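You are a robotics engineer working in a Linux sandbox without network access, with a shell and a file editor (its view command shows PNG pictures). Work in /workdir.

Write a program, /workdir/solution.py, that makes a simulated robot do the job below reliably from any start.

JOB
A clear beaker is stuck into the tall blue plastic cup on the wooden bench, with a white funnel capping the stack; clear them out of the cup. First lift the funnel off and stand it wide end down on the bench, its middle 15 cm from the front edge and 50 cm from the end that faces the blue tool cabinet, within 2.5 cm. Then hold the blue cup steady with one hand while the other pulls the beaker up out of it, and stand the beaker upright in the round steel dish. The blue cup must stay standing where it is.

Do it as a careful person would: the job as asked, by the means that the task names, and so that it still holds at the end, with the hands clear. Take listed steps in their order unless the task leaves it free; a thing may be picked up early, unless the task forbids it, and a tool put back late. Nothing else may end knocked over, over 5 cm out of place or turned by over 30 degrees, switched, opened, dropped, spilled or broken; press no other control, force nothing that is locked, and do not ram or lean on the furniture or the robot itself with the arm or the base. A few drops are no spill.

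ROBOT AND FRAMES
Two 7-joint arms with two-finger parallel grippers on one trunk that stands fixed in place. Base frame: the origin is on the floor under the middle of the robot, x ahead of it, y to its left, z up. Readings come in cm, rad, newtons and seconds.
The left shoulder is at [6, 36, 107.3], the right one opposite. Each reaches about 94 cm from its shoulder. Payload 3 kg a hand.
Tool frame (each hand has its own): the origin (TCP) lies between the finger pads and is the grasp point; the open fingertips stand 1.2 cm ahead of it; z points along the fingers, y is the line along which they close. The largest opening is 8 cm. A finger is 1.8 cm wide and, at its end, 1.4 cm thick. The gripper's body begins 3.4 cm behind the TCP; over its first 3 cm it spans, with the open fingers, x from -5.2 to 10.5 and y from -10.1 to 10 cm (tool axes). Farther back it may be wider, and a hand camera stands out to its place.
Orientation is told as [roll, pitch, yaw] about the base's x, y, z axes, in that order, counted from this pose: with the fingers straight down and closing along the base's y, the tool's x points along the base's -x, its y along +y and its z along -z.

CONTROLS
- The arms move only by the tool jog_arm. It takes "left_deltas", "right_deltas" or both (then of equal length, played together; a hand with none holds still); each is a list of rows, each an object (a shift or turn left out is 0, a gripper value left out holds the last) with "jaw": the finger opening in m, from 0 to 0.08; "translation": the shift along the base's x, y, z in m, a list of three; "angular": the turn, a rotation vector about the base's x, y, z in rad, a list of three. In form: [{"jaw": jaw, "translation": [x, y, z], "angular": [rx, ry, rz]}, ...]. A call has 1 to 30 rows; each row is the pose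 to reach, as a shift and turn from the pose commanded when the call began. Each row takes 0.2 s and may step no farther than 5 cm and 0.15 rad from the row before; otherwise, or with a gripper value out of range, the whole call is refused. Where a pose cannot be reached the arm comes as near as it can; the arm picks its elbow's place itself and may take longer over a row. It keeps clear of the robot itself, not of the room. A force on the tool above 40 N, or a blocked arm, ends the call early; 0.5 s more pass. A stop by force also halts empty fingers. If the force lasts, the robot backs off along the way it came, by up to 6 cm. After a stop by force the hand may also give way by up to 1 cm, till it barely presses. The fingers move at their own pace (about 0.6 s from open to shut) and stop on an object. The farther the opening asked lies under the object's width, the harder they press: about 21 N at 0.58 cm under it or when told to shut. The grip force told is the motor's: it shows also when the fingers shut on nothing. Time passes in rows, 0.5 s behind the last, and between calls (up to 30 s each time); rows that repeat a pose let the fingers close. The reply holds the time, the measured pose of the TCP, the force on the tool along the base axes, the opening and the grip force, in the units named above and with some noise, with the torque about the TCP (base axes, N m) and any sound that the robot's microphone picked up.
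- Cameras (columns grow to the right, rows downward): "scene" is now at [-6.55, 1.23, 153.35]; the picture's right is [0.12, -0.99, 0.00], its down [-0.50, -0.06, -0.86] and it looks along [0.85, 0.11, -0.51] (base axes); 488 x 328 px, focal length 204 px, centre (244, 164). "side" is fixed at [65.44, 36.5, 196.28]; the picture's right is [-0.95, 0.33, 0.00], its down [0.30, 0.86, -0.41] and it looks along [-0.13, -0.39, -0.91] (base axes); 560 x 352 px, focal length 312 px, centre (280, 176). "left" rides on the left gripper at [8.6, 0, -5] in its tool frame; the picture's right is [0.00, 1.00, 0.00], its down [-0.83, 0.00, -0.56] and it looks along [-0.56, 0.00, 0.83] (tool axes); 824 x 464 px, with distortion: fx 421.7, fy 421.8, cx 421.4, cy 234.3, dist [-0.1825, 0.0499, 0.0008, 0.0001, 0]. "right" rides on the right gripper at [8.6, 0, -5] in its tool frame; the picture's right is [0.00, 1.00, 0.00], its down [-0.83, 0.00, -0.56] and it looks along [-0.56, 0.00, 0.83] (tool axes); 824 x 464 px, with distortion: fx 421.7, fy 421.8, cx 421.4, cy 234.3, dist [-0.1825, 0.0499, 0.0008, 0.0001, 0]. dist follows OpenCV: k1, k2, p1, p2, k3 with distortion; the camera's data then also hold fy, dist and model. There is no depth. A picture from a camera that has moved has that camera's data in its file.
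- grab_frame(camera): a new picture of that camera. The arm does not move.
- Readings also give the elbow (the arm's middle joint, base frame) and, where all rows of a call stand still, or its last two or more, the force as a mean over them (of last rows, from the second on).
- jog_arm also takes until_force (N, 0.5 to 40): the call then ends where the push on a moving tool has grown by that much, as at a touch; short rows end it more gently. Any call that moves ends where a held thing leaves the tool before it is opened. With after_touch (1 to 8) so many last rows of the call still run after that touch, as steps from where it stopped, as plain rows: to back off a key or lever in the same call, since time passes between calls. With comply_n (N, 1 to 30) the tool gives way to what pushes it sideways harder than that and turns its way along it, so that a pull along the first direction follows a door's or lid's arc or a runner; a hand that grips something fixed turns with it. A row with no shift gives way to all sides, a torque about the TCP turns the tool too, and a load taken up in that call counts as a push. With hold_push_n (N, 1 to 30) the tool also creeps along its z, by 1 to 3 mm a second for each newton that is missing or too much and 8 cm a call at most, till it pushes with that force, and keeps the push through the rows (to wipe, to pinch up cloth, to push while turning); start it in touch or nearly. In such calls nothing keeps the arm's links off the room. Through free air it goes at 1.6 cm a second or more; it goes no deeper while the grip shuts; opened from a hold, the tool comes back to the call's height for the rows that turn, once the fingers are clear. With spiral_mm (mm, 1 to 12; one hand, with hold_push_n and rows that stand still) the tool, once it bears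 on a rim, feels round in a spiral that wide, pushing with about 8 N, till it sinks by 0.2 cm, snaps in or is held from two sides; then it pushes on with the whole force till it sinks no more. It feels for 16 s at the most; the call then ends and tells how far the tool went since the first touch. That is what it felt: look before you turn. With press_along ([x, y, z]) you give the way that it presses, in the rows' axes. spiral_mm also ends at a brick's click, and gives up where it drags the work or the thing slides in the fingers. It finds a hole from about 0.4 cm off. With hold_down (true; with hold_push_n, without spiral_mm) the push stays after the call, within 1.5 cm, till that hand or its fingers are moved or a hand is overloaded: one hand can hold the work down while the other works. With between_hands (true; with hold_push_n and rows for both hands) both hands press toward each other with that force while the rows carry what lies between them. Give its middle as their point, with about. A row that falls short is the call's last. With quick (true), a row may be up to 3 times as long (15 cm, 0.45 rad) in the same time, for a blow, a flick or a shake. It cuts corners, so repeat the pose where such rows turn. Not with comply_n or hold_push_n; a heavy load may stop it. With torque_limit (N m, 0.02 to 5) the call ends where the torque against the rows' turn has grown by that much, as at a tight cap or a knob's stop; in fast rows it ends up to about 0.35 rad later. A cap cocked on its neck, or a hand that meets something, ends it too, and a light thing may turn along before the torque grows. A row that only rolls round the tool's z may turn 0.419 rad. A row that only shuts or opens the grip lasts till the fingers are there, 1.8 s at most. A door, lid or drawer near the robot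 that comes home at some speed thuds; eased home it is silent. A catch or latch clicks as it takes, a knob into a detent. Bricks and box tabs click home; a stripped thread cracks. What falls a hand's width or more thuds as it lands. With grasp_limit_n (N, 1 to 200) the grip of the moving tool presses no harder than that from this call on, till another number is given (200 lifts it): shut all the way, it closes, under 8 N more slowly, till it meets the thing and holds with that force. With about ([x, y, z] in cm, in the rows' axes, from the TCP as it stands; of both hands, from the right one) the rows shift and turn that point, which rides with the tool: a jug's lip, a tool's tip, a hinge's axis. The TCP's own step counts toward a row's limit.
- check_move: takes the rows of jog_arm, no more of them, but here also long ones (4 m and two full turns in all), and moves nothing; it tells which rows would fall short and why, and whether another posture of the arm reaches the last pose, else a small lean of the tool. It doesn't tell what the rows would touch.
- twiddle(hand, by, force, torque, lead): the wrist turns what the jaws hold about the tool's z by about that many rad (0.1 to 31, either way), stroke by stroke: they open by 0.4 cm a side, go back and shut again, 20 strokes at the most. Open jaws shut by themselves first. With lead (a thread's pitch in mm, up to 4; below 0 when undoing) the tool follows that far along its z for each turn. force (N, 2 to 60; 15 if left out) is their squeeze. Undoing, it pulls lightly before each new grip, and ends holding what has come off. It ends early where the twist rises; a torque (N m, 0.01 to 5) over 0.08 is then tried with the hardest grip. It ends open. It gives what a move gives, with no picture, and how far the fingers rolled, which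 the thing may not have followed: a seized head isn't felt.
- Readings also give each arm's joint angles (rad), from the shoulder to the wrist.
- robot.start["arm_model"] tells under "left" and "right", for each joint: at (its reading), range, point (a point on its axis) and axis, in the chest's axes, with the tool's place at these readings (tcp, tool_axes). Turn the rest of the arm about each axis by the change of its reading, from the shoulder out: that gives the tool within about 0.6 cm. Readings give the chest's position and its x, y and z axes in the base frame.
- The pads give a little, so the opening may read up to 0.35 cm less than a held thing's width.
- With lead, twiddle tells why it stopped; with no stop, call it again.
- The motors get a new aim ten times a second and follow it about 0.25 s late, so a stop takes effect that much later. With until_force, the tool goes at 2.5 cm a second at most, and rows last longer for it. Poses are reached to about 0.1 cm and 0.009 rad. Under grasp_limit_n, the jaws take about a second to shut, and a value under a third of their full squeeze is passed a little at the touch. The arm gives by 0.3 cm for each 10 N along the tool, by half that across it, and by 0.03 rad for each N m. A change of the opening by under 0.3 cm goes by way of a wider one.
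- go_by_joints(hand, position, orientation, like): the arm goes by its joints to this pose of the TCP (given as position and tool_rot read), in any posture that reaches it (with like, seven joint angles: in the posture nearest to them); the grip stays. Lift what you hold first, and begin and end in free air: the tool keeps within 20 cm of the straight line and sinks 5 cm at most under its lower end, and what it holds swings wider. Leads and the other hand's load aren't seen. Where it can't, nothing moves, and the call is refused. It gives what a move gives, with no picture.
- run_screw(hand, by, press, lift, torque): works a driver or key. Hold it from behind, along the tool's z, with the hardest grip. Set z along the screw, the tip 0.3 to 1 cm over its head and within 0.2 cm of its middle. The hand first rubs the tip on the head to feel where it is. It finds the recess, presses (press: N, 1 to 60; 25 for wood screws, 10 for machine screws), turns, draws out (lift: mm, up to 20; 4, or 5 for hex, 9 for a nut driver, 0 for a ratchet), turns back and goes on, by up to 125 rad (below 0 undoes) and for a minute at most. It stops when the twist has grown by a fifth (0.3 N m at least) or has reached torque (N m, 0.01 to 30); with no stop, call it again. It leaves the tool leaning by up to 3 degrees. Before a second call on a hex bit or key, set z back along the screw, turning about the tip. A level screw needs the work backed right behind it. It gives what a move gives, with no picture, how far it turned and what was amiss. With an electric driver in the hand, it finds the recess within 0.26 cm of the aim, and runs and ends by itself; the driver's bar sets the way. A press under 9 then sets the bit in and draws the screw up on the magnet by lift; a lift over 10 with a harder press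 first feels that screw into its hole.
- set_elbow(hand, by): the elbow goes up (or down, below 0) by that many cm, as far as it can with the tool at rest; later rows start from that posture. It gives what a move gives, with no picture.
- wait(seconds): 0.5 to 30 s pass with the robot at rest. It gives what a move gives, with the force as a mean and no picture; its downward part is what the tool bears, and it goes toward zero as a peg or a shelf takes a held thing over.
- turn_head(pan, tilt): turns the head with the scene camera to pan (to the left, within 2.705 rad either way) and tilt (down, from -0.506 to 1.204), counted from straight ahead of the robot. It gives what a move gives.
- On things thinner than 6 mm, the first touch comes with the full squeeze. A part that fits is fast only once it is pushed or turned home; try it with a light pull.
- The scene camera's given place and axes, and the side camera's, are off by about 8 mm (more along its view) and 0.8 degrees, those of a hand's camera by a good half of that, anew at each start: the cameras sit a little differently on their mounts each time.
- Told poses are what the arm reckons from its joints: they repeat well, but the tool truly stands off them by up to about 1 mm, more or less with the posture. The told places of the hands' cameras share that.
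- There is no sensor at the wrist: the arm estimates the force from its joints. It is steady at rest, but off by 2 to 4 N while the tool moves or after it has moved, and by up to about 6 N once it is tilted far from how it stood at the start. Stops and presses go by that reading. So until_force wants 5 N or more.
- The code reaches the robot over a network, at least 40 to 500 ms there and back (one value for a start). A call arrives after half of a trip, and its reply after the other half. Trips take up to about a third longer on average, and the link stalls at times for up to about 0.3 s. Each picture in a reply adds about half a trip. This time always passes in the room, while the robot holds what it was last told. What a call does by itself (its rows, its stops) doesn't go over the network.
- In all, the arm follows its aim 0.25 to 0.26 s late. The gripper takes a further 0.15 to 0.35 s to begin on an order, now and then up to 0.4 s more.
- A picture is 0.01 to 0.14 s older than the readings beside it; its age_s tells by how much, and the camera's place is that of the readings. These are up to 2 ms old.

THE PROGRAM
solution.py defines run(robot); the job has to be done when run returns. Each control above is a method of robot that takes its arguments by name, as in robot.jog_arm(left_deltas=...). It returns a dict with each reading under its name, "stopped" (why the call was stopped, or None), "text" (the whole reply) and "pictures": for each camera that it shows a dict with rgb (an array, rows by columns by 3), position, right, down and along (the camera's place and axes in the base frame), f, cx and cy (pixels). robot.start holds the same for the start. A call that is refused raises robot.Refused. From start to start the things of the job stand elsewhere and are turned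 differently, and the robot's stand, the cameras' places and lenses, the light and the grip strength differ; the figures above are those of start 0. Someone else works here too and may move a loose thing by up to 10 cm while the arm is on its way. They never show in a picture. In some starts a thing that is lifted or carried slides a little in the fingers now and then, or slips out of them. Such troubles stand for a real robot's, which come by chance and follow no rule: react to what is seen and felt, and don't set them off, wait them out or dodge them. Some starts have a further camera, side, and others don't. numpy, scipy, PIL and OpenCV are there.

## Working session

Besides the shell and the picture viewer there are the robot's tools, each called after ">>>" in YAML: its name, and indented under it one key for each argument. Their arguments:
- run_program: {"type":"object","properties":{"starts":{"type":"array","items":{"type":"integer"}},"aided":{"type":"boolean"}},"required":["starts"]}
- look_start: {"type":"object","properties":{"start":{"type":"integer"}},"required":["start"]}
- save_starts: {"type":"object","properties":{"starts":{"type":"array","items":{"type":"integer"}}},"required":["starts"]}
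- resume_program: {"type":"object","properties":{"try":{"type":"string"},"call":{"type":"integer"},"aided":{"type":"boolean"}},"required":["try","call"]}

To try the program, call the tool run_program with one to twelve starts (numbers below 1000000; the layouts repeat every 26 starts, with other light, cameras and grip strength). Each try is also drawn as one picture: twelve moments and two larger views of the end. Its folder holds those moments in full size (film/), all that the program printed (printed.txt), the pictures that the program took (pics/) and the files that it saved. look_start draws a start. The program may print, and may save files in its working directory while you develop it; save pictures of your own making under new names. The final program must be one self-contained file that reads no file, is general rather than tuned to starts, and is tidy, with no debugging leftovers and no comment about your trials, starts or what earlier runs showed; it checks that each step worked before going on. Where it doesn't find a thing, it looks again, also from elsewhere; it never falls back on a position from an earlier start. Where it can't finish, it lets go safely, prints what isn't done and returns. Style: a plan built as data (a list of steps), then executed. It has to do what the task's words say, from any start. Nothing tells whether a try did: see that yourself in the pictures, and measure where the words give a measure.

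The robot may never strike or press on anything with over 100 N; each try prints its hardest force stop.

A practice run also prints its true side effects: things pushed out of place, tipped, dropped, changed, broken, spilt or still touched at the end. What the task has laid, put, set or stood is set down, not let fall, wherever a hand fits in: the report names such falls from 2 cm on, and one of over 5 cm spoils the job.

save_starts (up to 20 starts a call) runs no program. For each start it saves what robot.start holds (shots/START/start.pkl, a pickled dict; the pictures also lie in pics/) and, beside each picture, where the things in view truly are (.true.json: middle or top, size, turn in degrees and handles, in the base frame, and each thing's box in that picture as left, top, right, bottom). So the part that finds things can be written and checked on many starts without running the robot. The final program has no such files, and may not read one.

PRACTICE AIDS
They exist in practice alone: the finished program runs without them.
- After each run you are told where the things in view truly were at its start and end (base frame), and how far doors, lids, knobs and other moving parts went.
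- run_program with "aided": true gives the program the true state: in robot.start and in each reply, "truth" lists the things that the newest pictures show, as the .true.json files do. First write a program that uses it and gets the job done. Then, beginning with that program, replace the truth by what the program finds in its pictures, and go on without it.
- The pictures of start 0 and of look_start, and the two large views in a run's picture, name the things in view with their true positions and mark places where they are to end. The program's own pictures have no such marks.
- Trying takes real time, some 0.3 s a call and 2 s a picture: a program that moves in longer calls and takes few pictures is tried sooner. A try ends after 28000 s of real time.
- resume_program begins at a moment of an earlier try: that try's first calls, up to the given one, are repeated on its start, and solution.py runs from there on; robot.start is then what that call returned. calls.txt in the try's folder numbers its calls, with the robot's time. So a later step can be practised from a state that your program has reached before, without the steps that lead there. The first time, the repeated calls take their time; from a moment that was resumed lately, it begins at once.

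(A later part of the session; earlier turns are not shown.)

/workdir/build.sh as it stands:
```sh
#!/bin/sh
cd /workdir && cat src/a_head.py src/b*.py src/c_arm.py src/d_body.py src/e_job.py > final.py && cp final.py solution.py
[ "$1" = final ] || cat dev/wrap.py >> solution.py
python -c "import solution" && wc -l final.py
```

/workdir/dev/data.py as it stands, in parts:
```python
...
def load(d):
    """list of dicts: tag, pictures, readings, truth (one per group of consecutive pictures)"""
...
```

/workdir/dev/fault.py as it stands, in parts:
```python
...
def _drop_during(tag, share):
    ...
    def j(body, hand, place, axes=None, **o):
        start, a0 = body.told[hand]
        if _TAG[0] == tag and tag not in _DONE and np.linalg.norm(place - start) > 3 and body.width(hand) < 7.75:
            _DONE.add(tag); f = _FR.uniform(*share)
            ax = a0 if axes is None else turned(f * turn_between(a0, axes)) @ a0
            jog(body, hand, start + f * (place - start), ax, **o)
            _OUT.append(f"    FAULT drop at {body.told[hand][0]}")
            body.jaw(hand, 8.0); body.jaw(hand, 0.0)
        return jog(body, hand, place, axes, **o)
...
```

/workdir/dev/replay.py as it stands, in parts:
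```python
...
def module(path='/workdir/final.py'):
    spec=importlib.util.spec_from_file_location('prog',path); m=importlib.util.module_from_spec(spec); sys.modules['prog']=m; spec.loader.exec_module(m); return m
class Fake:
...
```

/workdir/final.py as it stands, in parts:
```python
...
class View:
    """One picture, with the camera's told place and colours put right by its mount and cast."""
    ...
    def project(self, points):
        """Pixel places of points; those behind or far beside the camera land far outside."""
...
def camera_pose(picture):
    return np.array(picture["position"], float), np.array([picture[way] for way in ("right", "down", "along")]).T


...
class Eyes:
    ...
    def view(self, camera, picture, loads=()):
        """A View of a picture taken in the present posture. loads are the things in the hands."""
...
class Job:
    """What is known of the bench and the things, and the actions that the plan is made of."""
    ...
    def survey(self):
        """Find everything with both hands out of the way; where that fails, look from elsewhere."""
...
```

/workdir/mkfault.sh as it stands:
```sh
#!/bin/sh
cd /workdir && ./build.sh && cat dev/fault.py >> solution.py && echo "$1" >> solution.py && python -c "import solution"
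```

View /workdir/runs/012_start4/film.png

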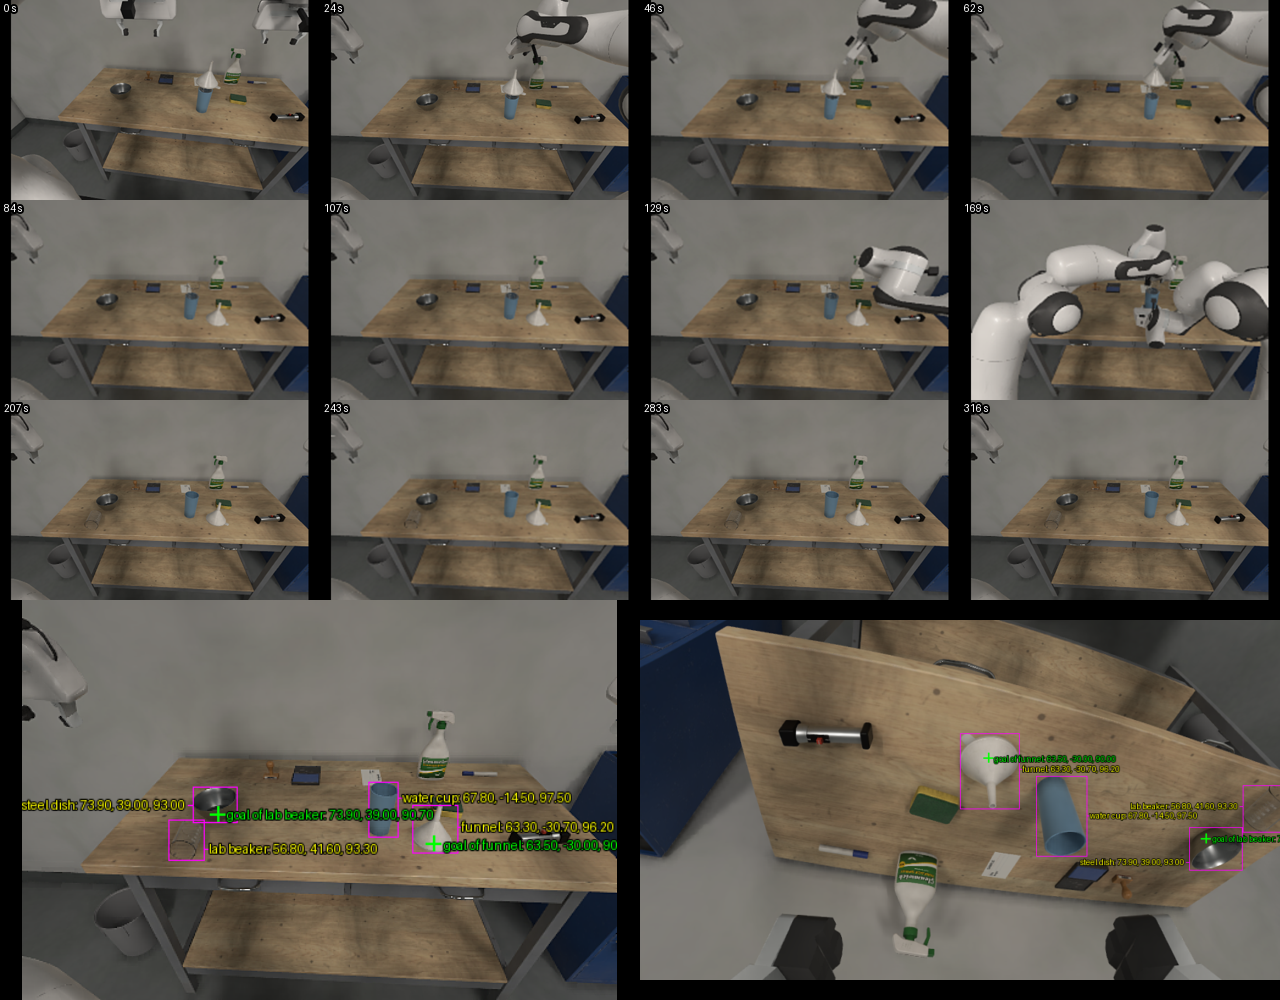

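```bash
cd /workdir && cat > dev/show.py <<'EOF'
import sys,pickle,numpy as np
np.set_printoptions(precision=1,suppress=True)
L=pickle.load(open(sys.argv[1]+'/log.pkl','rb'))
for i in range(int(sys.argv[2]),min(int(sys.argv[3])+1,len(L))):
    t,c,a,r=L[i]
    if c=='grab_frame': continue
    rows=a.get('left_deltas') or a.get('right_deltas') or [{}]
    print(i,t[:14],c,'L' if 'left_deltas' in a else 'R' if 'right_deltas' in a else a.get('hand',''),len(rows),np.array(rows[-1].get('translation',[]))*100,rows[-1].get('jaw',''),{k:v for k,v in a.items() if k.startswith(('until','grasp','comply'))},*[f"| {np.array(r[h+'_position'])} F{np.array(r[h+'_contact_force'])} w{r[h+'_gripper_width']} g{r[h+'_grasp_force']}" for h in('left','right') if h+'_position' in r], (r.get('stopped') or '')[:90])
EOF
python dev/show.py runs/012_start4 71 81; echo; python dev/show.py runs/012_start0 88 96
```

```text
71 grip the beake go_by_joints left 1 []  {} | [ 63.5 -12.7 118.1] F[-0.1  2.2  1.4] w8.0 g0.1 | [ 66.  -14.2  97.7] F[4.2 4.4 3.3] w7.15 g21.9 
72 grip the beake jog_arm L 12 [ 2.8 -1.2 -8.5]  {'until_force': 9} | [ 66.4 -14.1 109.7] F[-0.1  1.   1. ] w8.0 g0.1 | [ 66.  -14.2  97.7] F[4.  5.4 1.6] w7.15 g21.9 
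73 grip the beake jog_arm L 1 [] 0.0 {} | [ 66.4 -14.  109.7] F[0.1 1.1 1.1] w7.23 g22.2 | [ 66.  -14.2  97.7] F[5.  5.7 1.7] w7.15 g22.0 
74 pull the beake jog_arm L 11 [ 0.  -0.   5.5]  {} | [ 66.3 -14.  115.7] F[0.9 0.6 0.1] w7.11 g19.5 | [ 66.  -14.1  97.7] F[5.4 7.2 3.4] w6.8 g18.5 
75 pull the beake jog_arm L 4 [ 0.   0.  -3.6]  {'until_force': 12} | [ 66.3 -14.  113.9] F[ 1.6  2.  -3. ] w7.11 g19.3 | [ 65.9 -14.1  97.4] F[3.6 3.3 6.1] w6.8 g18.8 stopped in row 4 (left hand): the force on the tool changed by as much as was asked; the c
76 let go safely jog_arm L 1 [0.  0.  1.5]  {} | [ 66.3 -14.  115.2] F[ 0.2 -0.5 -0.7] w7.11 g19.4 | [ 65.9 -14.2  97.2] F[3.5 5.  1.9] w6.8 g19.2 
77 let go safely jog_arm L 12 [-4.4  7.2 -0.1]  {} | [ 62.   -6.8 115.2] F[ 0.9 -0.7  1.9] w7.01 g21.5 | [ 65.9 -14.2  97.2] F[4.2 6.9 0.8] w6.8 g19.0 
78 let go safely jog_arm L 2 [-0.5  0.8 -1. ]  {} | [ 61.5  -6.  114.2] F[1.9 0.3 0.8] w6.99 g21.1 | [ 65.9 -14.2  97.2] F[ 5.2  6.1 -0.9] w6.8 g19.6 
79 let go safely jog_arm L 10 [ -2.6   4.2 -14. ]  {} | [ 59.9  -3.1 105.4] F[ 0.7  1.1 -1.9] w2.02 g0.1 | [ 66.1 -14.3  97.2] F[4.6 5.  2.6] w6.81 g19.1 stopped in row 8 (left hand): the held thing left the tool; the commanded pose is now the 
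80 let go safely jog_arm L 1 [] 0.08 {} | [ 59.9  -3.1 105.4] F[ 1.2  0.4 -1.3] w7.94 g0.2 | [ 66.  -14.4  97.3] F[3.9 6.9 0.5] w6.8 g19.8 
81 let go safely jog_arm L 10 [-0.6  3.   8.5]  {} | [ 59.4  -0.2 113.9] F[-0.8  0.6  0.8] w7.94 g0.1 | [ 66.  -14.4  97.2] F[4.  4.5 0.9] w6.8 g19.1 

88 stand the beak jog_arm R 5 [-1.6  7.1  0. ]  {} | [ 34.  42. 138.] F[-1.2 -0.2  0.5] w8.01 g0.1 | [ 71.5   0.1 115.3] F[ 2.7  0.8 -0.5] w6.81 g20.8 
89 stand the beak jog_arm R 15 [-4.8 21.4 -9. ]  {} | [ 34.  42. 138.] F[-1.3 -0.5  0.9] w8.01 g0.0 | [ 66.7  21.4 106.2] F[ 3.  -1.3 -0.9] w6.81 g20.6 
90 stand the beak wait  1 []  {} | [ 34.  42. 138.] F[-1.4 -0.1  0.7] w8.01 g0.0 | [ 66.7  21.4 106.3] F[ 2.6 -1.8 -1.5] w6.81 g20.8 
94 stand the beak jog_arm R 6 [-7.1  5.7  0. ]  {} | [ 34.  42. 138.] F[-0.6 -0.7 -0.1] w8.01 g0.0 | [ 59.6  27.1 106.2] F[ 4.1 -0.8 -0.6] w6.81 g21.1 
95 stand the beak wait  1 []  {} | [ 34.  42. 138.] F[-0.8 -0.6  0. ] w8.01 g0.0 | [ 59.6  27.1 106.2] F[ 3.4 -0.6 -0.2] w6.81 g21.1 
```

```bash
cd /workdir && cat > dev/t30.py <<'EOF'
import glob,pickle,numpy as np
for d in sorted(glob.glob('runs/009*')+glob.glob('runs/01*')):
    try: L=pickle.load(open(d+'/log.pkl','rb'))
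    except Exception: continue
    for i,(t,c,a,r) in enumerate(L):
        if t.startswith('pull') and not L[i-1][0].startswith('pull'):
            h='left' if 'left_deltas' in a else 'right'; o='right' if h=='left' else 'left'; p=L[i-1][3]
            print(d[-6:].strip('t_ar'),f"dw {r[o+'_gripper_width']-p[o+'_gripper_width']:.2f} g{p[o+'_grasp_force']:.0f} bw {r[h+'_gripper_width']-p[h+'_gripper_width']:.2f}",end=' | ')
EOF
python dev/t30.py
./mkfault.sh '_lift = Job.lift
def _l(job, shape):
    if shape is BEAKER:
        h = job.holds[shape].hand; o = OTHER[h]; f = []; z0 = job.body.told[h][0].copy(); f0 = job.body.readings[h + "_contact_force"][2]
        for k in range(1, 19):
            job.jog(h, z0 + 0.08 * k * UP); f.append(round(f0 - job.body.readings[h + "_contact_force"][2]))
        print("pull", f, job.body.readings[o + "_grasp_force"])
    _lift(job, shape)
PLAN = [replace(s, action=_l) if s.name == "pull the beaker out" else s for s in PLAN][:8]'
```

```text
100 dw 0.00 g43 bw 0.00 | 101 dw 0.00 g38 bw 0.00 | 102 dw 0.00 g21 bw 0.00 | 103 dw 0.00 g36 bw 0.00 | 104 dw 0.00 g26 bw 0.00 | 105 dw 0.00 g33 bw 0.00 | 106 dw 0.00 g44 bw 0.00 | 107 dw 0.00 g39 bw 0.00 | 108 dw 0.00 g28 bw 0.00 | 108 dw 0.00 g0 bw 0.00 | 109 dw 0.00 g28 bw 0.00 | 110 dw 0.00 g39 bw 0.00 | 111 dw 0.00 g25 bw 0.00 | 112 dw 0.00 g22 bw 0.00 | 113 dw 0.00 g25 bw -0.08 | 114 dw 0.00 g26 bw 0.00 | 115 dw 0.00 g28 bw 0.00 | 116 dw 0.00 g25 bw 0.00 | 117 dw 0.00 g38 bw 0.00 | 118 dw 0.00 g32 bw 0.00 | 119 dw 0.00 g35 bw 0.00 | 120 dw 0.00 g36 bw 0.00 | 121 dw 0.00 g28 bw -0.06 | 122 dw 0.00 g45 bw 0.00 | 123 dw 0.00 g43 bw 0.00 | 124 dw 0.00 g28 bw 0.00 | 125 dw -0.01 g22 bw 0.00 | start0 dw 0.00 g21 bw 0.00 | start1 dw 0.00 g36 bw 0.00 | start2 dw 0.00 g38 bw 0.00 | start3 dw 0.00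 g39 bw 0.00 | start4 dw -0.35 g22 bw -0.12 | start5 dw 0.00 g25 bw 0.00 | start6 dw 0.00 g27 bw 0.00 | start7 dw 0.00 g24 bw 0.00 | 1463 final.py
```

>>> run_program:
  starts: [4,30,9,10,11]

```text
start 4: the program ran to its end; ended at 134 s after 63 calls; force stops 0; side effects: beaker is still touched; water cup is still touched; picture: runs/013_start4/film.png
truly, at the start (base frame, cm): funnel middle [65.9, -15.1, 115.2], turned -125.0 degrees; side bench top top [81.5, -5.0, 90.0], turned -90.0 degrees; water cup middle [66.5, -14.2, 97.5], turned -125.0 degrees; lab beaker middle [66.6, -14.1, 107.3], turned -125.0 degrees; steel dish middle [73.9, 39.0, 93.0], turned -7.0 degrees
truly, at the end (base frame, cm): funnel middle [63.4, -31.0, 96.2], turned -122.0 degrees; side bench top top [81.5, -5.0, 90.0], turned -90.0 degrees; water cup middle [66.5, -14.3, 97.5], turned -125.0 degrees; lab beaker middle [66.5, -14.2, 112.7], turned -125.0 degrees; steel dish middle [73.9, 39.0, 93.0], turned -7.0 degrees; sponge middle [78.0, -38.0, 91.6]; right side bench drawer middle [68.8, -37.9, 77.8], slid to 0.0 (shut 0.0, open 41.5); sample card middle [100.0, -15.0, 90.0], turned 180.0 degrees; ink pad middle [99.9, 11.0, 90.8], turned -90.0 degrees; spray bottle middle [101.0, -38.0, 103.5], turned -90.0 degrees
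truly, parts that move: spray bottle trigger turns from 0 (shut) to 20 (open) degrees: -0 at the start, -0 to -0 on the way, -0 at the end; right side bench drawer slides from 0 (shut) to 415 (open) mm: 0 at the start, 0 to 0 on the way, 0 at the end; torch switch slides from 0 (shut) to 10 (open) mm: 0 at the start, 0 to 0 on the way, 0 at the end
pull [0, 1, 2, 3, 7, 7, 1, 2, 2, 2, 2, 2, 2, 2, 2, 2, 2, 2] 22.3
Done: the funnel stands on its place and the beaker in the dish.

start 30: the program ran to its end; ended at 138 s after 64 calls; force stops 0; side effects: beaker is still touched; water cup is still touched; picture: runs/013_start30/film.png
truly, at the start (base frame, cm): funnel middle [65.9, -15.0, 115.2], turned -125.0 degrees; side bench top top [81.5, -5.0, 90.0], turned -90.0 degrees; water cup middle [66.5, -14.2, 97.5], turned -125.0 degrees; lab beaker middle [66.6, -14.1, 107.3], turned -125.0 degrees; steel dish middle [73.9, 39.0, 93.0], turned -7.0 degrees
truly, at the end (base frame, cm): funnel middle [63.4, -30.8, 96.2], turned -125.0 degrees; side bench top top [81.5, -5.0, 90.0], turned -90.0 degrees; water cup middle [66.5, -14.2, 97.5], turned -124.0 degrees; lab beaker middle [66.5, -14.2, 112.6], turned -124.0 degrees; steel dish middle [73.9, 39.0, 93.0], turned -7.0 degrees; sponge middle [78.0, -38.0, 91.6]; right side bench drawer middle [68.8, -37.9, 77.8], slid to 0.0 (shut 0.0, open 41.5); sample card middle [100.0, -15.0, 90.0], turned -180.0 degrees; ink pad middle [99.9, 11.0, 90.8], turned -90.0 degrees; spray bottle middle [101.0, -38.0, 103.5], turned -90.0 degrees
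truly, parts that move: spray bottle trigger turns from 0 (shut) to 20 (open) degrees: -0 at the start, -0 to -0 on the way, -0 at the end; right side bench drawer slides from 0 (shut) to 415 (open) mm: 0 at the start, 0 to 0 on the way, 0 at the end; torch switch slides from 0 (shut) to 10 (open) mm: 0 at the start, 0 to 0 on the way, 0 at the end
pull [2, 4, 6, 8, 8, 10, 11, 5, 5, 4, 4, 5, 5, 6, 6, 6, 5, 5] 33.1
Done: the funnel stands on its place and the beaker in the dish.

start 9: the program ran to its end; ended at 116 s after 65 calls; force stops 0; side effects: beaker is still touched; water cup is still touched; picture: runs/013_start9/film.png
truly, at the start (base frame, cm): funnel middle [72.4, -11.7, 115.2], turned -90.0 degrees; side bench top top [81.5, 0.0, 90.0], turned -90.0 degrees; water cup middle [72.4, -10.7, 97.5], turned -90.0 degrees; lab beaker middle [72.4, -10.6, 107.3], turned -90.0 degrees; steel dish middle [84.4, 50.8, 93.0], turned -141.0 degrees
truly, at the end (base frame, cm): funnel middle [64.2, -26.1, 96.2], turned -90.0 degrees; side bench top top [81.5, 0.0, 90.0], turned -90.0 degrees; water cup middle [72.4, -10.8, 97.5], turned -90.0 degrees; lab beaker middle [72.4, -10.6, 112.6], turned -90.0 degrees; steel dish middle [84.4, 50.8, 93.0], turned -141.0 degrees; sponge middle [78.0, -33.0, 91.6]; sample card middle [100.0, -10.0, 90.0], turned 180.0 degrees; right side bench drawer middle [68.8, -32.9, 77.8], slid to 0.0 (shut 0.0, open 41.5); spray bottle middle [101.0, -33.0, 103.5], turned -90.0 degrees; ink pad middle [103.4, 16.0, 90.8], turned -90.0 degrees
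truly, parts that move: spray bottle trigger turns from 0 (shut) to 20 (open) degrees: -0 at the start, -0 to -0 on the way, -0 at the end; torch switch slides from 0 (shut) to 10 (open) mm: 0 at the start, 0 to 0 on the way, 0 at the end; right side bench drawer slides from 0 (shut) to 415 (open) mm: 0 at the start, 0 to 0 on the way, 0 at the end
pull [0, 3, 4, 5, 6, 7, 7, 9, 1, 1, 2, 2, 2, 1, 2, 2, 3, 2] 29.4
Done: the funnel stands on its place and the beaker in the dish.

start 10: the program ran to its end; ended at 131 s after 63 calls; force stops 0; side effects: beaker is still touched; water cup is still touched; picture: runs/013_start10/film.png
truly, at the start (base frame, cm): funnel middle [75.2, 2.5, 115.2], turned -22.0 degrees; side bench top top [86.5, 0.0, 90.0], turned -90.0 degrees; water cup middle [74.3, 2.9, 97.5], turned -22.0 degrees; lab beaker middle [74.1, 2.9, 107.3], turned -22.0 degrees; steel dish middle [79.6, 57.8, 93.0], turned 136.0 degrees
truly, at the end (base frame, cm): funnel middle [70.0, -25.5, 96.2], turned -21.0 degrees; side bench top top [86.5, 0.0, 90.0], turned -90.0 degrees; water cup middle [74.3, 2.9, 97.5], turned -22.0 degrees; lab beaker middle [74.2, 3.0, 112.2], turned -22.0 degrees; steel dish middle [79.6, 57.8, 93.0], turned 136.0 degrees; sample card middle [105.0, -10.0, 90.0], turned 180.0 degrees; left side bench drawer middle [73.9, 32.9, 77.8], slid to 0.0 (shut 0.0, open 41.5); sponge middle [83.0, -33.0, 91.6]; ink pad middle [101.0, 30.5, 90.8], turned -90.0 degrees; right side bench drawer middle [73.8, -32.9, 77.8], slid to 0.0 (shut 0.0, open 41.5)
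truly, parts that move: right side bench drawer slides from 0 (shut) to 415 (open) mm: 0 at the start, 0 to 0 on the way, 0 at the end; torch switch slides from 0 (shut) to 10 (open) mm: 0 at the start, 0 to 0 on the way, 0 at the end; left side bench drawer slides from 0 (shut) to 415 (open) mm: 0 at the start, 0 to 0 on the way, 0 at the end
pull [0, 2, 3, 5, 5, 6, 8, 7, 0, 1, 1, 1, 2, 2, 2, 2, 2, 2] 32.9
Done: the funnel stands on its place and the beaker in the dish.

start 11: the program ran to its end; ended at 126 s after 63 calls; force stops 0; side effects: beaker is still touched; water cup is still touched; picture: runs/013_start11/film.png
truly, at the start (base frame, cm): funnel middle [70.4, 14.5, 115.2], turned -61.0 degrees; side bench top top [81.5, -5.0, 90.0], turned -90.0 degrees; water cup middle [69.9, 15.4, 97.5], turned -61.0 degrees; lab beaker middle [69.8, 15.6, 107.3], turned -61.0 degrees; steel dish middle [77.0, 49.5, 93.0], turned -117.0 degrees
truly, at the end (base frame, cm): funnel middle [63.9, -31.3, 96.2], turned -107.0 degrees; side bench top top [81.5, -5.0, 90.0], turned -90.0 degrees; water cup middle [69.9, 15.4, 97.5], turned -61.0 degrees; lab beaker middle [69.8, 15.6, 112.7], turned -61.0 degrees; steel dish middle [77.0, 49.5, 93.0], turned -117.0 degrees; left side bench drawer middle [68.8, 27.9, 77.8], slid to 0.0 (shut 0.0, open 41.5); ink pad middle [96.0, 20.4, 90.8], turned -90.0 degrees; rubber stamp middle [94.0, 34.4, 93.9], turned -90.0 degrees; sample card middle [100.0, -15.0, 90.0], turned -180.0 degrees
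truly, parts that move: left side bench drawer slides from 0 (shut) to 415 (open) mm: 0 at the start, 0 to 0 on the way, 0 at the end; right side bench drawer slides from 0 (shut) to 415 (open) mm: 0 at the start, 0 to 0 on the way, 0 at the end; torch switch slides from 0 (shut) to 10 (open) mm: 0 at the start, 0 to 0 on the way, 0 at the end; spray bottle trigger turns from 0 (shut) to 20 (open) degrees: -0 at the start, -0 to -0 on the way, -0 at the end
pull [0, 2, 4, 4, 8, 7, 2, 2, 3, 3, 4, 4, 4, 4, 4, 3, 4, 4] 37.2
Done: the funnel stands on its place and the beaker in the dish.
```

```bash
cd /workdir && for d in runs/*_start105 runs/011_start122; do n=$(grep -o "stop#[0-9]* .*held thing" $d/out.txt | head -1 | sed 's/stop#\([0-9]*\).*/\1/'); python dev/show.py $d $((n-3)) $n | cut -c1-230; done; grep -A1 "find the things" runs/*_start108/out.txt | grep -o "beaker\[[^]]*\]/[0-9./]*"
./mkfault.sh 'if _FR.uniform() < 0.45: _drop_during("stand the funnel on its place", (0.3, 1.0))
else: _drop_during("stand the beaker in the dish", (0.3, 1.0))
TRIES_PER_STEP = 2'
sed -i 's/np.linalg.norm(place - start) > 3 and/np.linalg.norm(place - start) > 3 and place[2] < start[2] - 3 and/' dev/fault.py solution.py
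```

```text
18 stand the funn jog_arm R 1 [ 0.1 -1.4  0.1]  {} | [ 34.  42. 138.] F[ 0.1 -1.1  0.4] w8.01 g0.1 | [ 55.4   9.3 124.9] F[-1.2  0.5  0.5] w1.65 g33.2 
19 stand the funn jog_arm R 7 [ 2.4 -9.7  0. ]  {} | [ 34.  42. 138.] F[ 0.  -0.7  0.6] w8.01 g0.1 | [ 57.9  -0.4 124.9] F[-1.5  0.6  2.6] w1.65 g32.9 
20 stand the funn jog_arm R 1 [ 0.3 -1.2 -0.5]  {} | [ 34.  42. 138.] F[-0.9 -0.8 -0.3] w8.01 g0.1 | [ 58.2  -1.6 124.5] F[-2.1  0.2  2.6] w1.65 g33.3 
21 stand the funn jog_arm R 21 [  5.8 -23.  -21.5]  {} | [ 34.  42. 138.] F[-0.3 -0.7  0.7] w8.01 g0.1 | [ 64.  -24.6 102.9] F[-0.7  0.2  2.3] w0.0 g24.0 stopped in row 21 (right hand): the held thing left the tool; the commanded 
16 lift the funne jog_arm L 11 [0.  0.  5.5]  {} | [ 71.2  18.8 124.9] F[ 1.5  1.3 -0.6] w1.61 g45.0 | [ 34. -42. 138.] F[0.5 0.1 0.5] w8.01 g0.2 
17 stand the funn jog_arm L 1 [-0.  -1.2  0.1]  {} | [ 71.2  17.7 124.9] F[ 1.  -0.6  1.3] w1.61 g45.1 | [ 34. -42. 138.] F[0.9 0.  0.3] w8.01 g0.2 
18 stand the funn jog_arm L 7 [ -1.8 -10.7   0. ]  {} | [ 69.4   6.9 125. ] F[2.9 0.4 0.4] w1.61 g44.8 | [ 34. -42. 138.] F[ 0.8  0.1 -0.1] w8.01 g0.1 
19 stand the funn jog_arm L 25 [ -5.3 -32.  -22. ]  {} | [ 64.5 -22.6 104.5] F[ 2.5 -1.2  1.7] w0.0 g34.2 | [ 34.  -42.  137.9] F[-0.3 -0.6  0.3] w8.01 g0.0 stopped in row 22 (left hand): the held thing left the tool; the commande
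beaker[ 66.54 -14.2  102.49]/0/0.00
beaker[79.08 -1.84 90.07]/0/0.70
1463 final.py
```

>>> run_program:
  starts: [12,13,14,15,16,17,18,19]

```text
start 12: the program ran to its end; ended at 161 s after 88 calls; force stops 0; side effects: none; picture: runs/014_start12/film.png
truly, at the start (base frame, cm): funnel middle [86.2, -7.4, 115.2], turned -17.0 degrees; side bench top top [86.5, -5.0, 90.0], turned -90.0 degrees; water cup middle [85.2, -7.1, 97.5], turned -17.0 degrees; lab beaker middle [85.0, -7.1, 107.3], turned -17.0 degrees; steel dish middle [80.8, 43.1, 93.0], turned -70.0 degrees
truly, at the end (base frame, cm): funnel middle [70.2, -30.6, 96.2], turned -17.0 degrees; side bench top top [86.5, -5.0, 90.0], turned -90.0 degrees; water cup middle [85.2, -7.1, 97.5], turned -16.0 degrees; lab beaker middle [81.1, 43.1, 95.1], turned -17.0 degrees; steel dish middle [80.8, 43.1, 93.0], turned -70.0 degrees
truly, parts that move: spray bottle trigger turns from 0 (shut) to 20 (open) degrees: -0 at the start, -0 to -0 on the way, -0 at the end; right side bench drawer slides from 0 (shut) to 415 (open) mm: 0 at the start, 0 to 0 on the way, 0 at the end; torch switch slides from 0 (shut) to 10 (open) mm: 0 at the start, 0 to 0 on the way, 0 at the end; left side bench drawer slides from 0 (shut) to 415 (open) mm: 0 at the start, 0 to 0 on the way, 0 at the end
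Could not stand the funnel on its place: the funnel has left the fingers.
Done: the funnel stands on its place and the beaker in the dish.

start 13: the program ran to its end; ended at 130 s after 80 calls; force stops 0; side effects: funnel was let fall 4 cm into its place; picture: runs/014_start13/film.png
truly, at the start (base frame, cm): funnel middle [63.6, -9.6, 115.2], turned -12.0 degrees; side bench top top [86.5, 0.0, 90.0], turned -90.0 degrees; water cup middle [62.6, -9.4, 97.5], turned -12.0 degrees; lab beaker middle [62.4, -9.4, 107.3], turned -12.0 degrees; steel dish middle [62.3, 21.1, 93.0], turned 94.0 degrees
truly, at the end (base frame, cm): funnel middle [69.6, -24.8, 96.2], turned -16.0 degrees; side bench top top [86.5, 0.0, 90.0], turned -90.0 degrees; water cup middle [62.7, -9.4, 97.5], turned -12.0 degrees; lab beaker middle [62.1, 21.3, 95.1], turned -12.0 degrees; steel dish middle [62.3, 21.1, 93.0], turned 94.0 degrees
truly, parts that move: spray bottle trigger turns from 0 (shut) to 20 (open) degrees: -0 at the start, -0 to -0 on the way, -0 at the end; right side bench drawer slides from 0 (shut) to 415 (open) mm: 0 at the start, 0 to 0 on the way, 0 at the end; torch switch slides from 0 (shut) to 10 (open) mm: 0 at the start, 0 to 0 on the way, 0 at the end; left side bench drawer slides from 0 (shut) to 415 (open) mm: 0 at the start, 0 to 0 on the way, 0 at the end
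Could not stand the funnel on its place: the funnel has left the fingers.
Done: the funnel stands on its place and the beaker in the dish.

start 14: the program ran to its end; ended at 157 s after 94 calls; force stops 0; side effects: beaker tipped; beaker was dropped, not set down; lab beaker was let fall 14 cm into its place; picture: runs/014_start14/film.png
truly, at the start (base frame, cm): funnel middle [75.1, 0.0, 115.2], turned 97.0 degrees; water cup middle [75.2, -1.0, 97.5], turned 97.0 degrees; lab beaker middle [75.2, -1.2, 107.3], turned 97.0 degrees; steel dish middle [61.5, 15.6, 93.0], turned -126.0 degrees
truly, at the end (base frame, cm): funnel middle [64.1, -24.2, 96.2], turned 97.0 degrees; side bench top top [81.5, 0.0, 90.0], turned -90.0 degrees; water cup middle [76.9, -2.8, 97.5], turned 89.0 degrees; lab beaker middle [70.5, 3.5, 93.3], turned 40.0 degrees; steel dish middle [61.6, 15.5, 93.0], turned -126.0 degrees
truly, parts that move: spray bottle trigger turns from 0 (shut) to 20 (open) degrees: -0 at the start, -0 to -0 on the way, -0 at the end; right side bench drawer slides from 0 (shut) to 415 (open) mm: 0 at the start, 0 to 0 on the way, 0 at the end; torch switch slides from 0 (shut) to 10 (open) mm: 0 at the start, 0 to 0 on the way, 0 at the end; left side bench drawer slides from 0 (shut) to 415 (open) mm: 0 at the start, 0 to 0 on the way, 0 at the end
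Could not stand the beaker in the dish: the beaker has left the fingers.
Could not grip the beaker: no way was found to take the beaker.
Could not grip the beaker: no way was found to take the beaker.
Not done: standing the beaker in its place.

start 15: the program ran to its end; ended at 186 s after 90 calls; force stops 0; side effects: funnel was let fall 5 cm into its place; picture: runs/014_start15/film.png
truly, at the start (base frame, cm): funnel middle [73.8, -0.4, 115.2], turned -114.0 degrees; side bench top top [81.5, 0.0, 90.0], turned -90.0 degrees; water cup middle [74.2, 0.5, 97.5], turned -114.0 degrees; lab beaker middle [74.3, 0.6, 107.3], turned -114.0 degrees; steel dish middle [64.6, 41.9, 93.0], turned -122.0 degrees
truly, at the end (base frame, cm): funnel middle [63.8, -26.0, 96.2], turned -113.0 degrees; side bench top top [81.5, 0.0, 90.0], turned -90.0 degrees; water cup middle [74.2, 0.5, 97.5], turned -113.0 degrees; lab beaker middle [64.7, 42.2, 95.1], turned -108.0 degrees; steel dish middle [64.6, 41.9, 93.0], turned -122.0 degrees
truly, parts that move: spray bottle trigger turns from 0 (shut) to 20 (open) degrees: -0 at the start, -0 to -0 on the way, -0 at the end; right side bench drawer slides from 0 (shut) to 415 (open) mm: 0 at the start, 0 to 0 on the way, 0 at the end; torch switch slides from 0 (shut) to 10 (open) mm: 0 at the start, 0 to 0 on the way, 0 at the end; left side bench drawer slides from 0 (shut) to 415 (open) mm: 0 at the start, 0 to 0 on the way, 0 at the end
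Could not stand the funnel on its place: the funnel has left the fingers.
Done: the funnel stands on its place and the beaker in the dish.

start 16: the program ran to its end; ended at 161 s after 87 calls; force stops 0; side effects: beaker tipped; beaker was dropped, not set down; lab beaker was let fall 12 cm into its place; picture: runs/014_start16/film.png
truly, at the start (base frame, cm): funnel middle [68.3, 2.4, 115.2], turned -178.0 degrees; side bench top top [81.5, 0.0, 90.0], turned -90.0 degrees; water cup middle [69.3, 2.5, 97.5], turned -178.0 degrees; lab beaker middle [69.5, 2.5, 107.3], turned -178.0 degrees; steel dish middle [55.1, 33.6, 93.0], turned -167.0 degrees
truly, at the end (base frame, cm): funnel middle [63.1, -25.3, 96.2], turned 164.0 degrees; side bench top top [81.5, 0.0, 90.0], turned -90.0 degrees; water cup middle [69.3, 2.5, 97.5], turned -178.0 degrees; lab beaker middle [65.0, 18.8, 93.3], turned -154.0 degrees; steel dish middle [55.1, 33.5, 93.0], turned -167.0 degrees
truly, parts that move: spray bottle trigger turns from 0 (shut) to 20 (open) degrees: -0 at the start, -0 to -0 on the way, -0 at the end; right side bench drawer slides from 0 (shut) to 415 (open) mm: 0 at the start, 0 to 0 on the way, 0 at the end; torch switch slides from 0 (shut) to 10 (open) mm: 0 at the start, 0 to 0 on the way, 0 at the end; left side bench drawer slides from 0 (shut) to 415 (open) mm: 0 at the start, 0 to 0 on the way, 0 at the end
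Could not stand the beaker in the dish: the beaker has left the fingers.
Could not grip the beaker: no way was found to take the beaker.
Could not grip the beaker: no way was found to take the beaker.
Not done: standing the beaker in its place.

start 17: the program ran to its end; ended at 194 s after 92 calls; force stops 0; side effects: none; picture: runs/014_start17/film.png
truly, at the start (base frame, cm): funnel middle [84.9, 9.7, 115.2], turned -145.0 degrees; side bench top top [86.5, 0.0, 90.0], turned -90.0 degrees; water cup middle [85.7, 10.3, 97.5], turned -145.0 degrees; lab beaker middle [85.8, 10.4, 107.3], turned -145.0 degrees; steel dish middle [63.3, 44.1, 93.0], turned -100.0 degrees
truly, at the end (base frame, cm): funnel middle [68.4, -25.6, 96.2], turned -154.0 degrees; side bench top top [86.5, 0.0, 90.0], turned -90.0 degrees; water cup middle [85.6, 10.2, 97.5], turned -145.0 degrees; lab beaker middle [63.5, 44.1, 95.1], turned -145.0 degrees; steel dish middle [63.3, 44.1, 93.0], turned -100.0 degrees
truly, parts that move: spray bottle trigger turns from 0 (shut) to 20 (open) degrees: -0 at the start, -0 to -0 on the way, -0 at the end; right side bench drawer slides from 0 (shut) to 415 (open) mm: 0 at the start, 0 to 0 on the way, 0 at the end; torch switch slides from 0 (shut) to 10 (open) mm: 0 at the start, 0 to 0 on the way, 0 at the end; left side bench drawer slides from 0 (shut) to 415 (open) mm: 0 at the start, 0 to 0 on the way, 0 at the end
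Could not stand the funnel on its place: the funnel has left the fingers.
Done: the funnel stands on its place and the beaker in the dish.

start 18: the program ran to its end; ended at 175 s after 88 calls; force stops 0; side effects: none; picture: runs/014_start18/film.png
truly, at the start (base frame, cm): funnel middle [70.9, 18.1, 115.2], turned -113.0 degrees; side bench top top [81.5, 0.0, 90.0], turned -90.0 degrees; water cup middle [71.3, 19.0, 97.5], turned -113.0 degrees; lab beaker middle [71.4, 19.1, 107.3], turned -113.0 degrees; steel dish middle [56.3, 34.3, 93.0], turned -93.0 degrees
truly, at the end (base frame, cm): funnel middle [63.5, -25.6, 96.2], turned -134.0 degrees; side bench top top [81.5, 0.0, 90.0], turned -90.0 degrees; water cup middle [71.4, 18.9, 97.5], turned -113.0 degrees; lab beaker middle [56.5, 34.6, 95.1], turned -113.0 degrees; steel dish middle [56.3, 34.3, 93.0], turned -93.0 degrees
truly, parts that move: left side bench drawer slides from 0 (shut) to 415 (open) mm: 0 at the start, 0 to 0 on the way, 0 at the end; spray bottle trigger turns from 0 (shut) to 20 (open) degrees: -0 at the start, -0 to -0 on the way, -0 at the end; right side bench drawer slides from 0 (shut) to 415 (open) mm: 0 at the start, 0 to 0 on the way, 0 at the end; torch switch slides from 0 (shut) to 10 (open) mm: 0 at the start, 0 to 0 on the way, 0 at the end
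Could not stand the funnel on its place: the funnel has left the fingers.
Done: the funnel stands on its place and the beaker in the dish.

start 19: the program ran to its end; ended at 222 s after 111 calls; force stops 0; side effects: funnel was dropped, not set down; funnel was let fall 10 cm into its place; picture: runs/014_start19/film.png
truly, at the start (base frame, cm): funnel middle [78.1, -2.3, 115.2], turned 126.0 degrees; side bench top top [81.5, 0.0, 90.0], turned -90.0 degrees; water cup middle [78.7, -3.1, 97.5], turned 126.0 degrees; lab beaker middle [78.8, -3.3, 107.3], turned 126.0 degrees; steel dish middle [72.4, 33.7, 93.0], turned -115.0 degrees
truly, at the end (base frame, cm): funnel middle [63.6, -24.7, 96.2], turned 124.0 degrees; side bench top top [81.5, 0.0, 90.0], turned -90.0 degrees; water cup middle [78.6, -3.1, 97.5], turned 126.0 degrees; lab beaker middle [72.8, 33.5, 95.1], turned 126.0 degrees; steel dish middle [72.4, 33.7, 93.0], turned -115.0 degrees
truly, parts that move: spray bottle trigger turns from 0 (shut) to 20 (open) degrees: -0 at the start, -0 to -0 on the way, -0 at the end; right side bench drawer slides from 0 (shut) to 415 (open) mm: 0 at the start, 0 to 0 on the way, 0 at the end; torch switch slides from 0 (shut) to 10 (open) mm: 0 at the start, 0 to 0 on the way, 0 at the end; left side bench drawer slides from 0 (shut) to 415 (open) mm: 0 at the start, 0 to 0 on the way, 0 at the end
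Could not stand the funnel on its place: the funnel has left the fingers.
Could not confirm the funnel's place: the funnel does not stand where it should.
Done: the funnel stands on its place and the beaker in the dish.
```

```bash
cd /workdir && cat dev/replay.py | head -50; for d in runs/014_start14 runs/014_start16; do grep "FAULT" $d/out.txt; grep -o "beaker\[[^]]*\]/[0-9./]*" $d/out.txt | tail -3; done; ls runs/014_start16/pics | tail -8
cat > dev/t31.py <<'EOF'
import pickle,numpy as np,cv2,sys
sys.path.insert(0,'/workdir'); import final as m
tiles=[]
for d,p in (('runs/014_start14',(70.5,3.5,93.3)),('runs/014_start16',(65,18.8,93.3)),('runs/012_start4',(56.8,41.6,93.3))):
    L=pickle.load(open(d+'/log.pkl','rb')); row=[]
    for cam in ('left','right','scene'):
        pic=[r['pictures'][cam] for t,c,a,r in L if c=='grab_frame' and a['camera']==cam][-1]
        v=m.View(cam,pic,m.camera_pose(pic),np.zeros((0,4)),None,np.zeros(6),0.)
        x,y=v.project(np.array(p)).astype(int); r=75 if cam!='scene' else 30
        im=cv2.copyMakeBorder(pic['rgb'],400,400,400,400,0)[y+400-r:y+400+r,x+400-r:x+400+r]
        row.append(cv2.resize(im,(300,300),interpolation=cv2.INTER_CUBIC))
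    tiles.append(np.hstack(row))
cv2.imwrite('dev/lying.png',np.vstack(tiles)[...,::-1])
EOF
python dev/t31.py
```

```text
import pickle,sys,importlib.util,numpy as np
np.set_printoptions(precision=2,suppress=True,linewidth=190)
class End(Exception): pass
def module(path='/workdir/final.py'):
    spec=importlib.util.spec_from_file_location('prog',path); m=importlib.util.module_from_spec(spec); sys.modules['prog']=m; spec.loader.exec_module(m); return m
class Fake:
    class Refused(Exception): pass
    def __init__(s,d,upto=10**9): s.L=pickle.load(open(d+'/log.pkl','rb')); s.start=s.L[0][3]; s.i=0; s.upto=upto
    def __getattr__(s,name):
        def call(**a):
            s.i+=1
            if s.i>s.upto or s.i>=len(s.L): raise End()
            t,c,_,rep=s.L[s.i]
            if c!=name: print('diverged at',s.i,c,name); raise End()
            if 'refused' in rep: raise s.Refused(rep['refused'])
            return rep
        return call
def replay(m,d,upto=10**9):
    r=Fake(d,upto); job=m.Job(r)
    try: m.execute(m.PLAN,job)
    except End: pass
    return job,r
    FAULT drop at [ 66.65   9.01 112.  ]
beaker[ 94.93 -32.46  90.02]/0/0.43
beaker[ 94.99 -33.    90.01]/0/0.45
beaker[ 94.99 -33.    90.01]/0/0.45
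    FAULT drop at [ 58.96  24.43 109.9 ]
beaker[ 96.13 -30.94  89.68]/0/0.46
beaker[ 95.98 -29.5   89.66]/0/0.45
beaker[ 95.98 -29.5   89.66]/0/0.45
102_scene.json
102_scene.png
105_left.json
105_left.png
106_right.json
106_right.png
107_scene.json
107_scene.png
```

View /workdir/dev/lying.png

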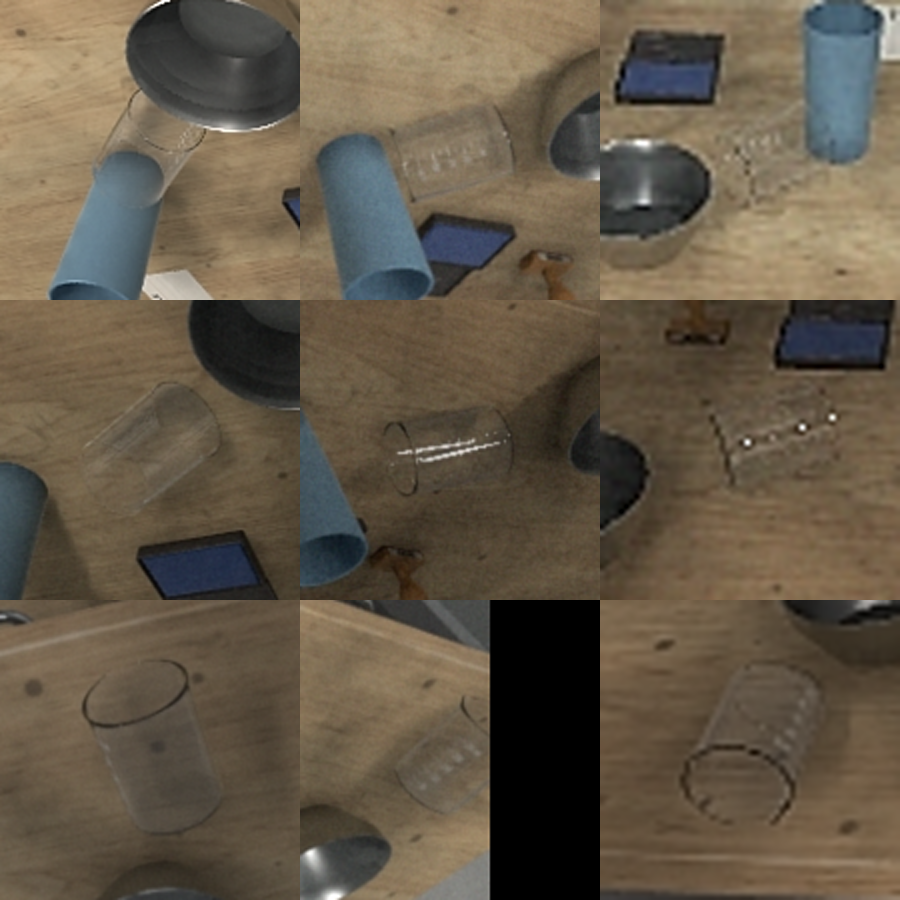

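```bash
cd /workdir && cat > dev/t32.py <<'EOF'
import pickle,numpy as np,cv2,sys,glob
sys.path.insert(0,'/workdir/dev'); from replay import *
m=module()
def surveys(d):
    """all survey view sets of a run, set right"""
    r=Fake(d); job=m.Job(r); out=[]
    try: job.survey()
    except End: pass
    L=r.L
    for i,(t,c,a,rep) in enumerate(L):
        if 'refused' in rep: continue
        job.body.readings.update(rep)
        if c=='grab_frame' and a['camera']=='scene' and t.startswith(('find','confirm')):
            out.append((i,t,[job.eyes.view(cam,L[i-2+k][3]['pictures'][cam]) for k,cam in enumerate(m.CAMERAS)]))
    return job,out
if __name__=='__main__':
  tiles=[]
  for d,p,k in (('runs/014_start14',(70.5,3.5,93.3),-1),('runs/014_start16',(65,18.8,93.3),-1),('runs/012_start4',(56.8,41.6,93.3),-1),(glob.glob('runs/*_start108')[0],(79,-1.8,95),2)):
    job,S=surveys(d); row=[]
    for v in S[k][2]:
        x,y=v.project(np.array(p)).astype(int); r=100 if v.camera!='scene' else 40
        g=np.clip(v.warmth*200,0,255).astype(np.uint8)
        im=cv2.copyMakeBorder(g,400,400,400,400,0)[y+400-r:y+400+r,x+400-r:x+400+r]
        row.append(cv2.resize(im,(250,250),interpolation=cv2.INTER_CUBIC))
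    tiles.append(np.vstack(row))
  cv2.imwrite('dev/lying2.png',np.hstack(tiles))
EOF
python dev/t32.py
```

```text
(no output)
```

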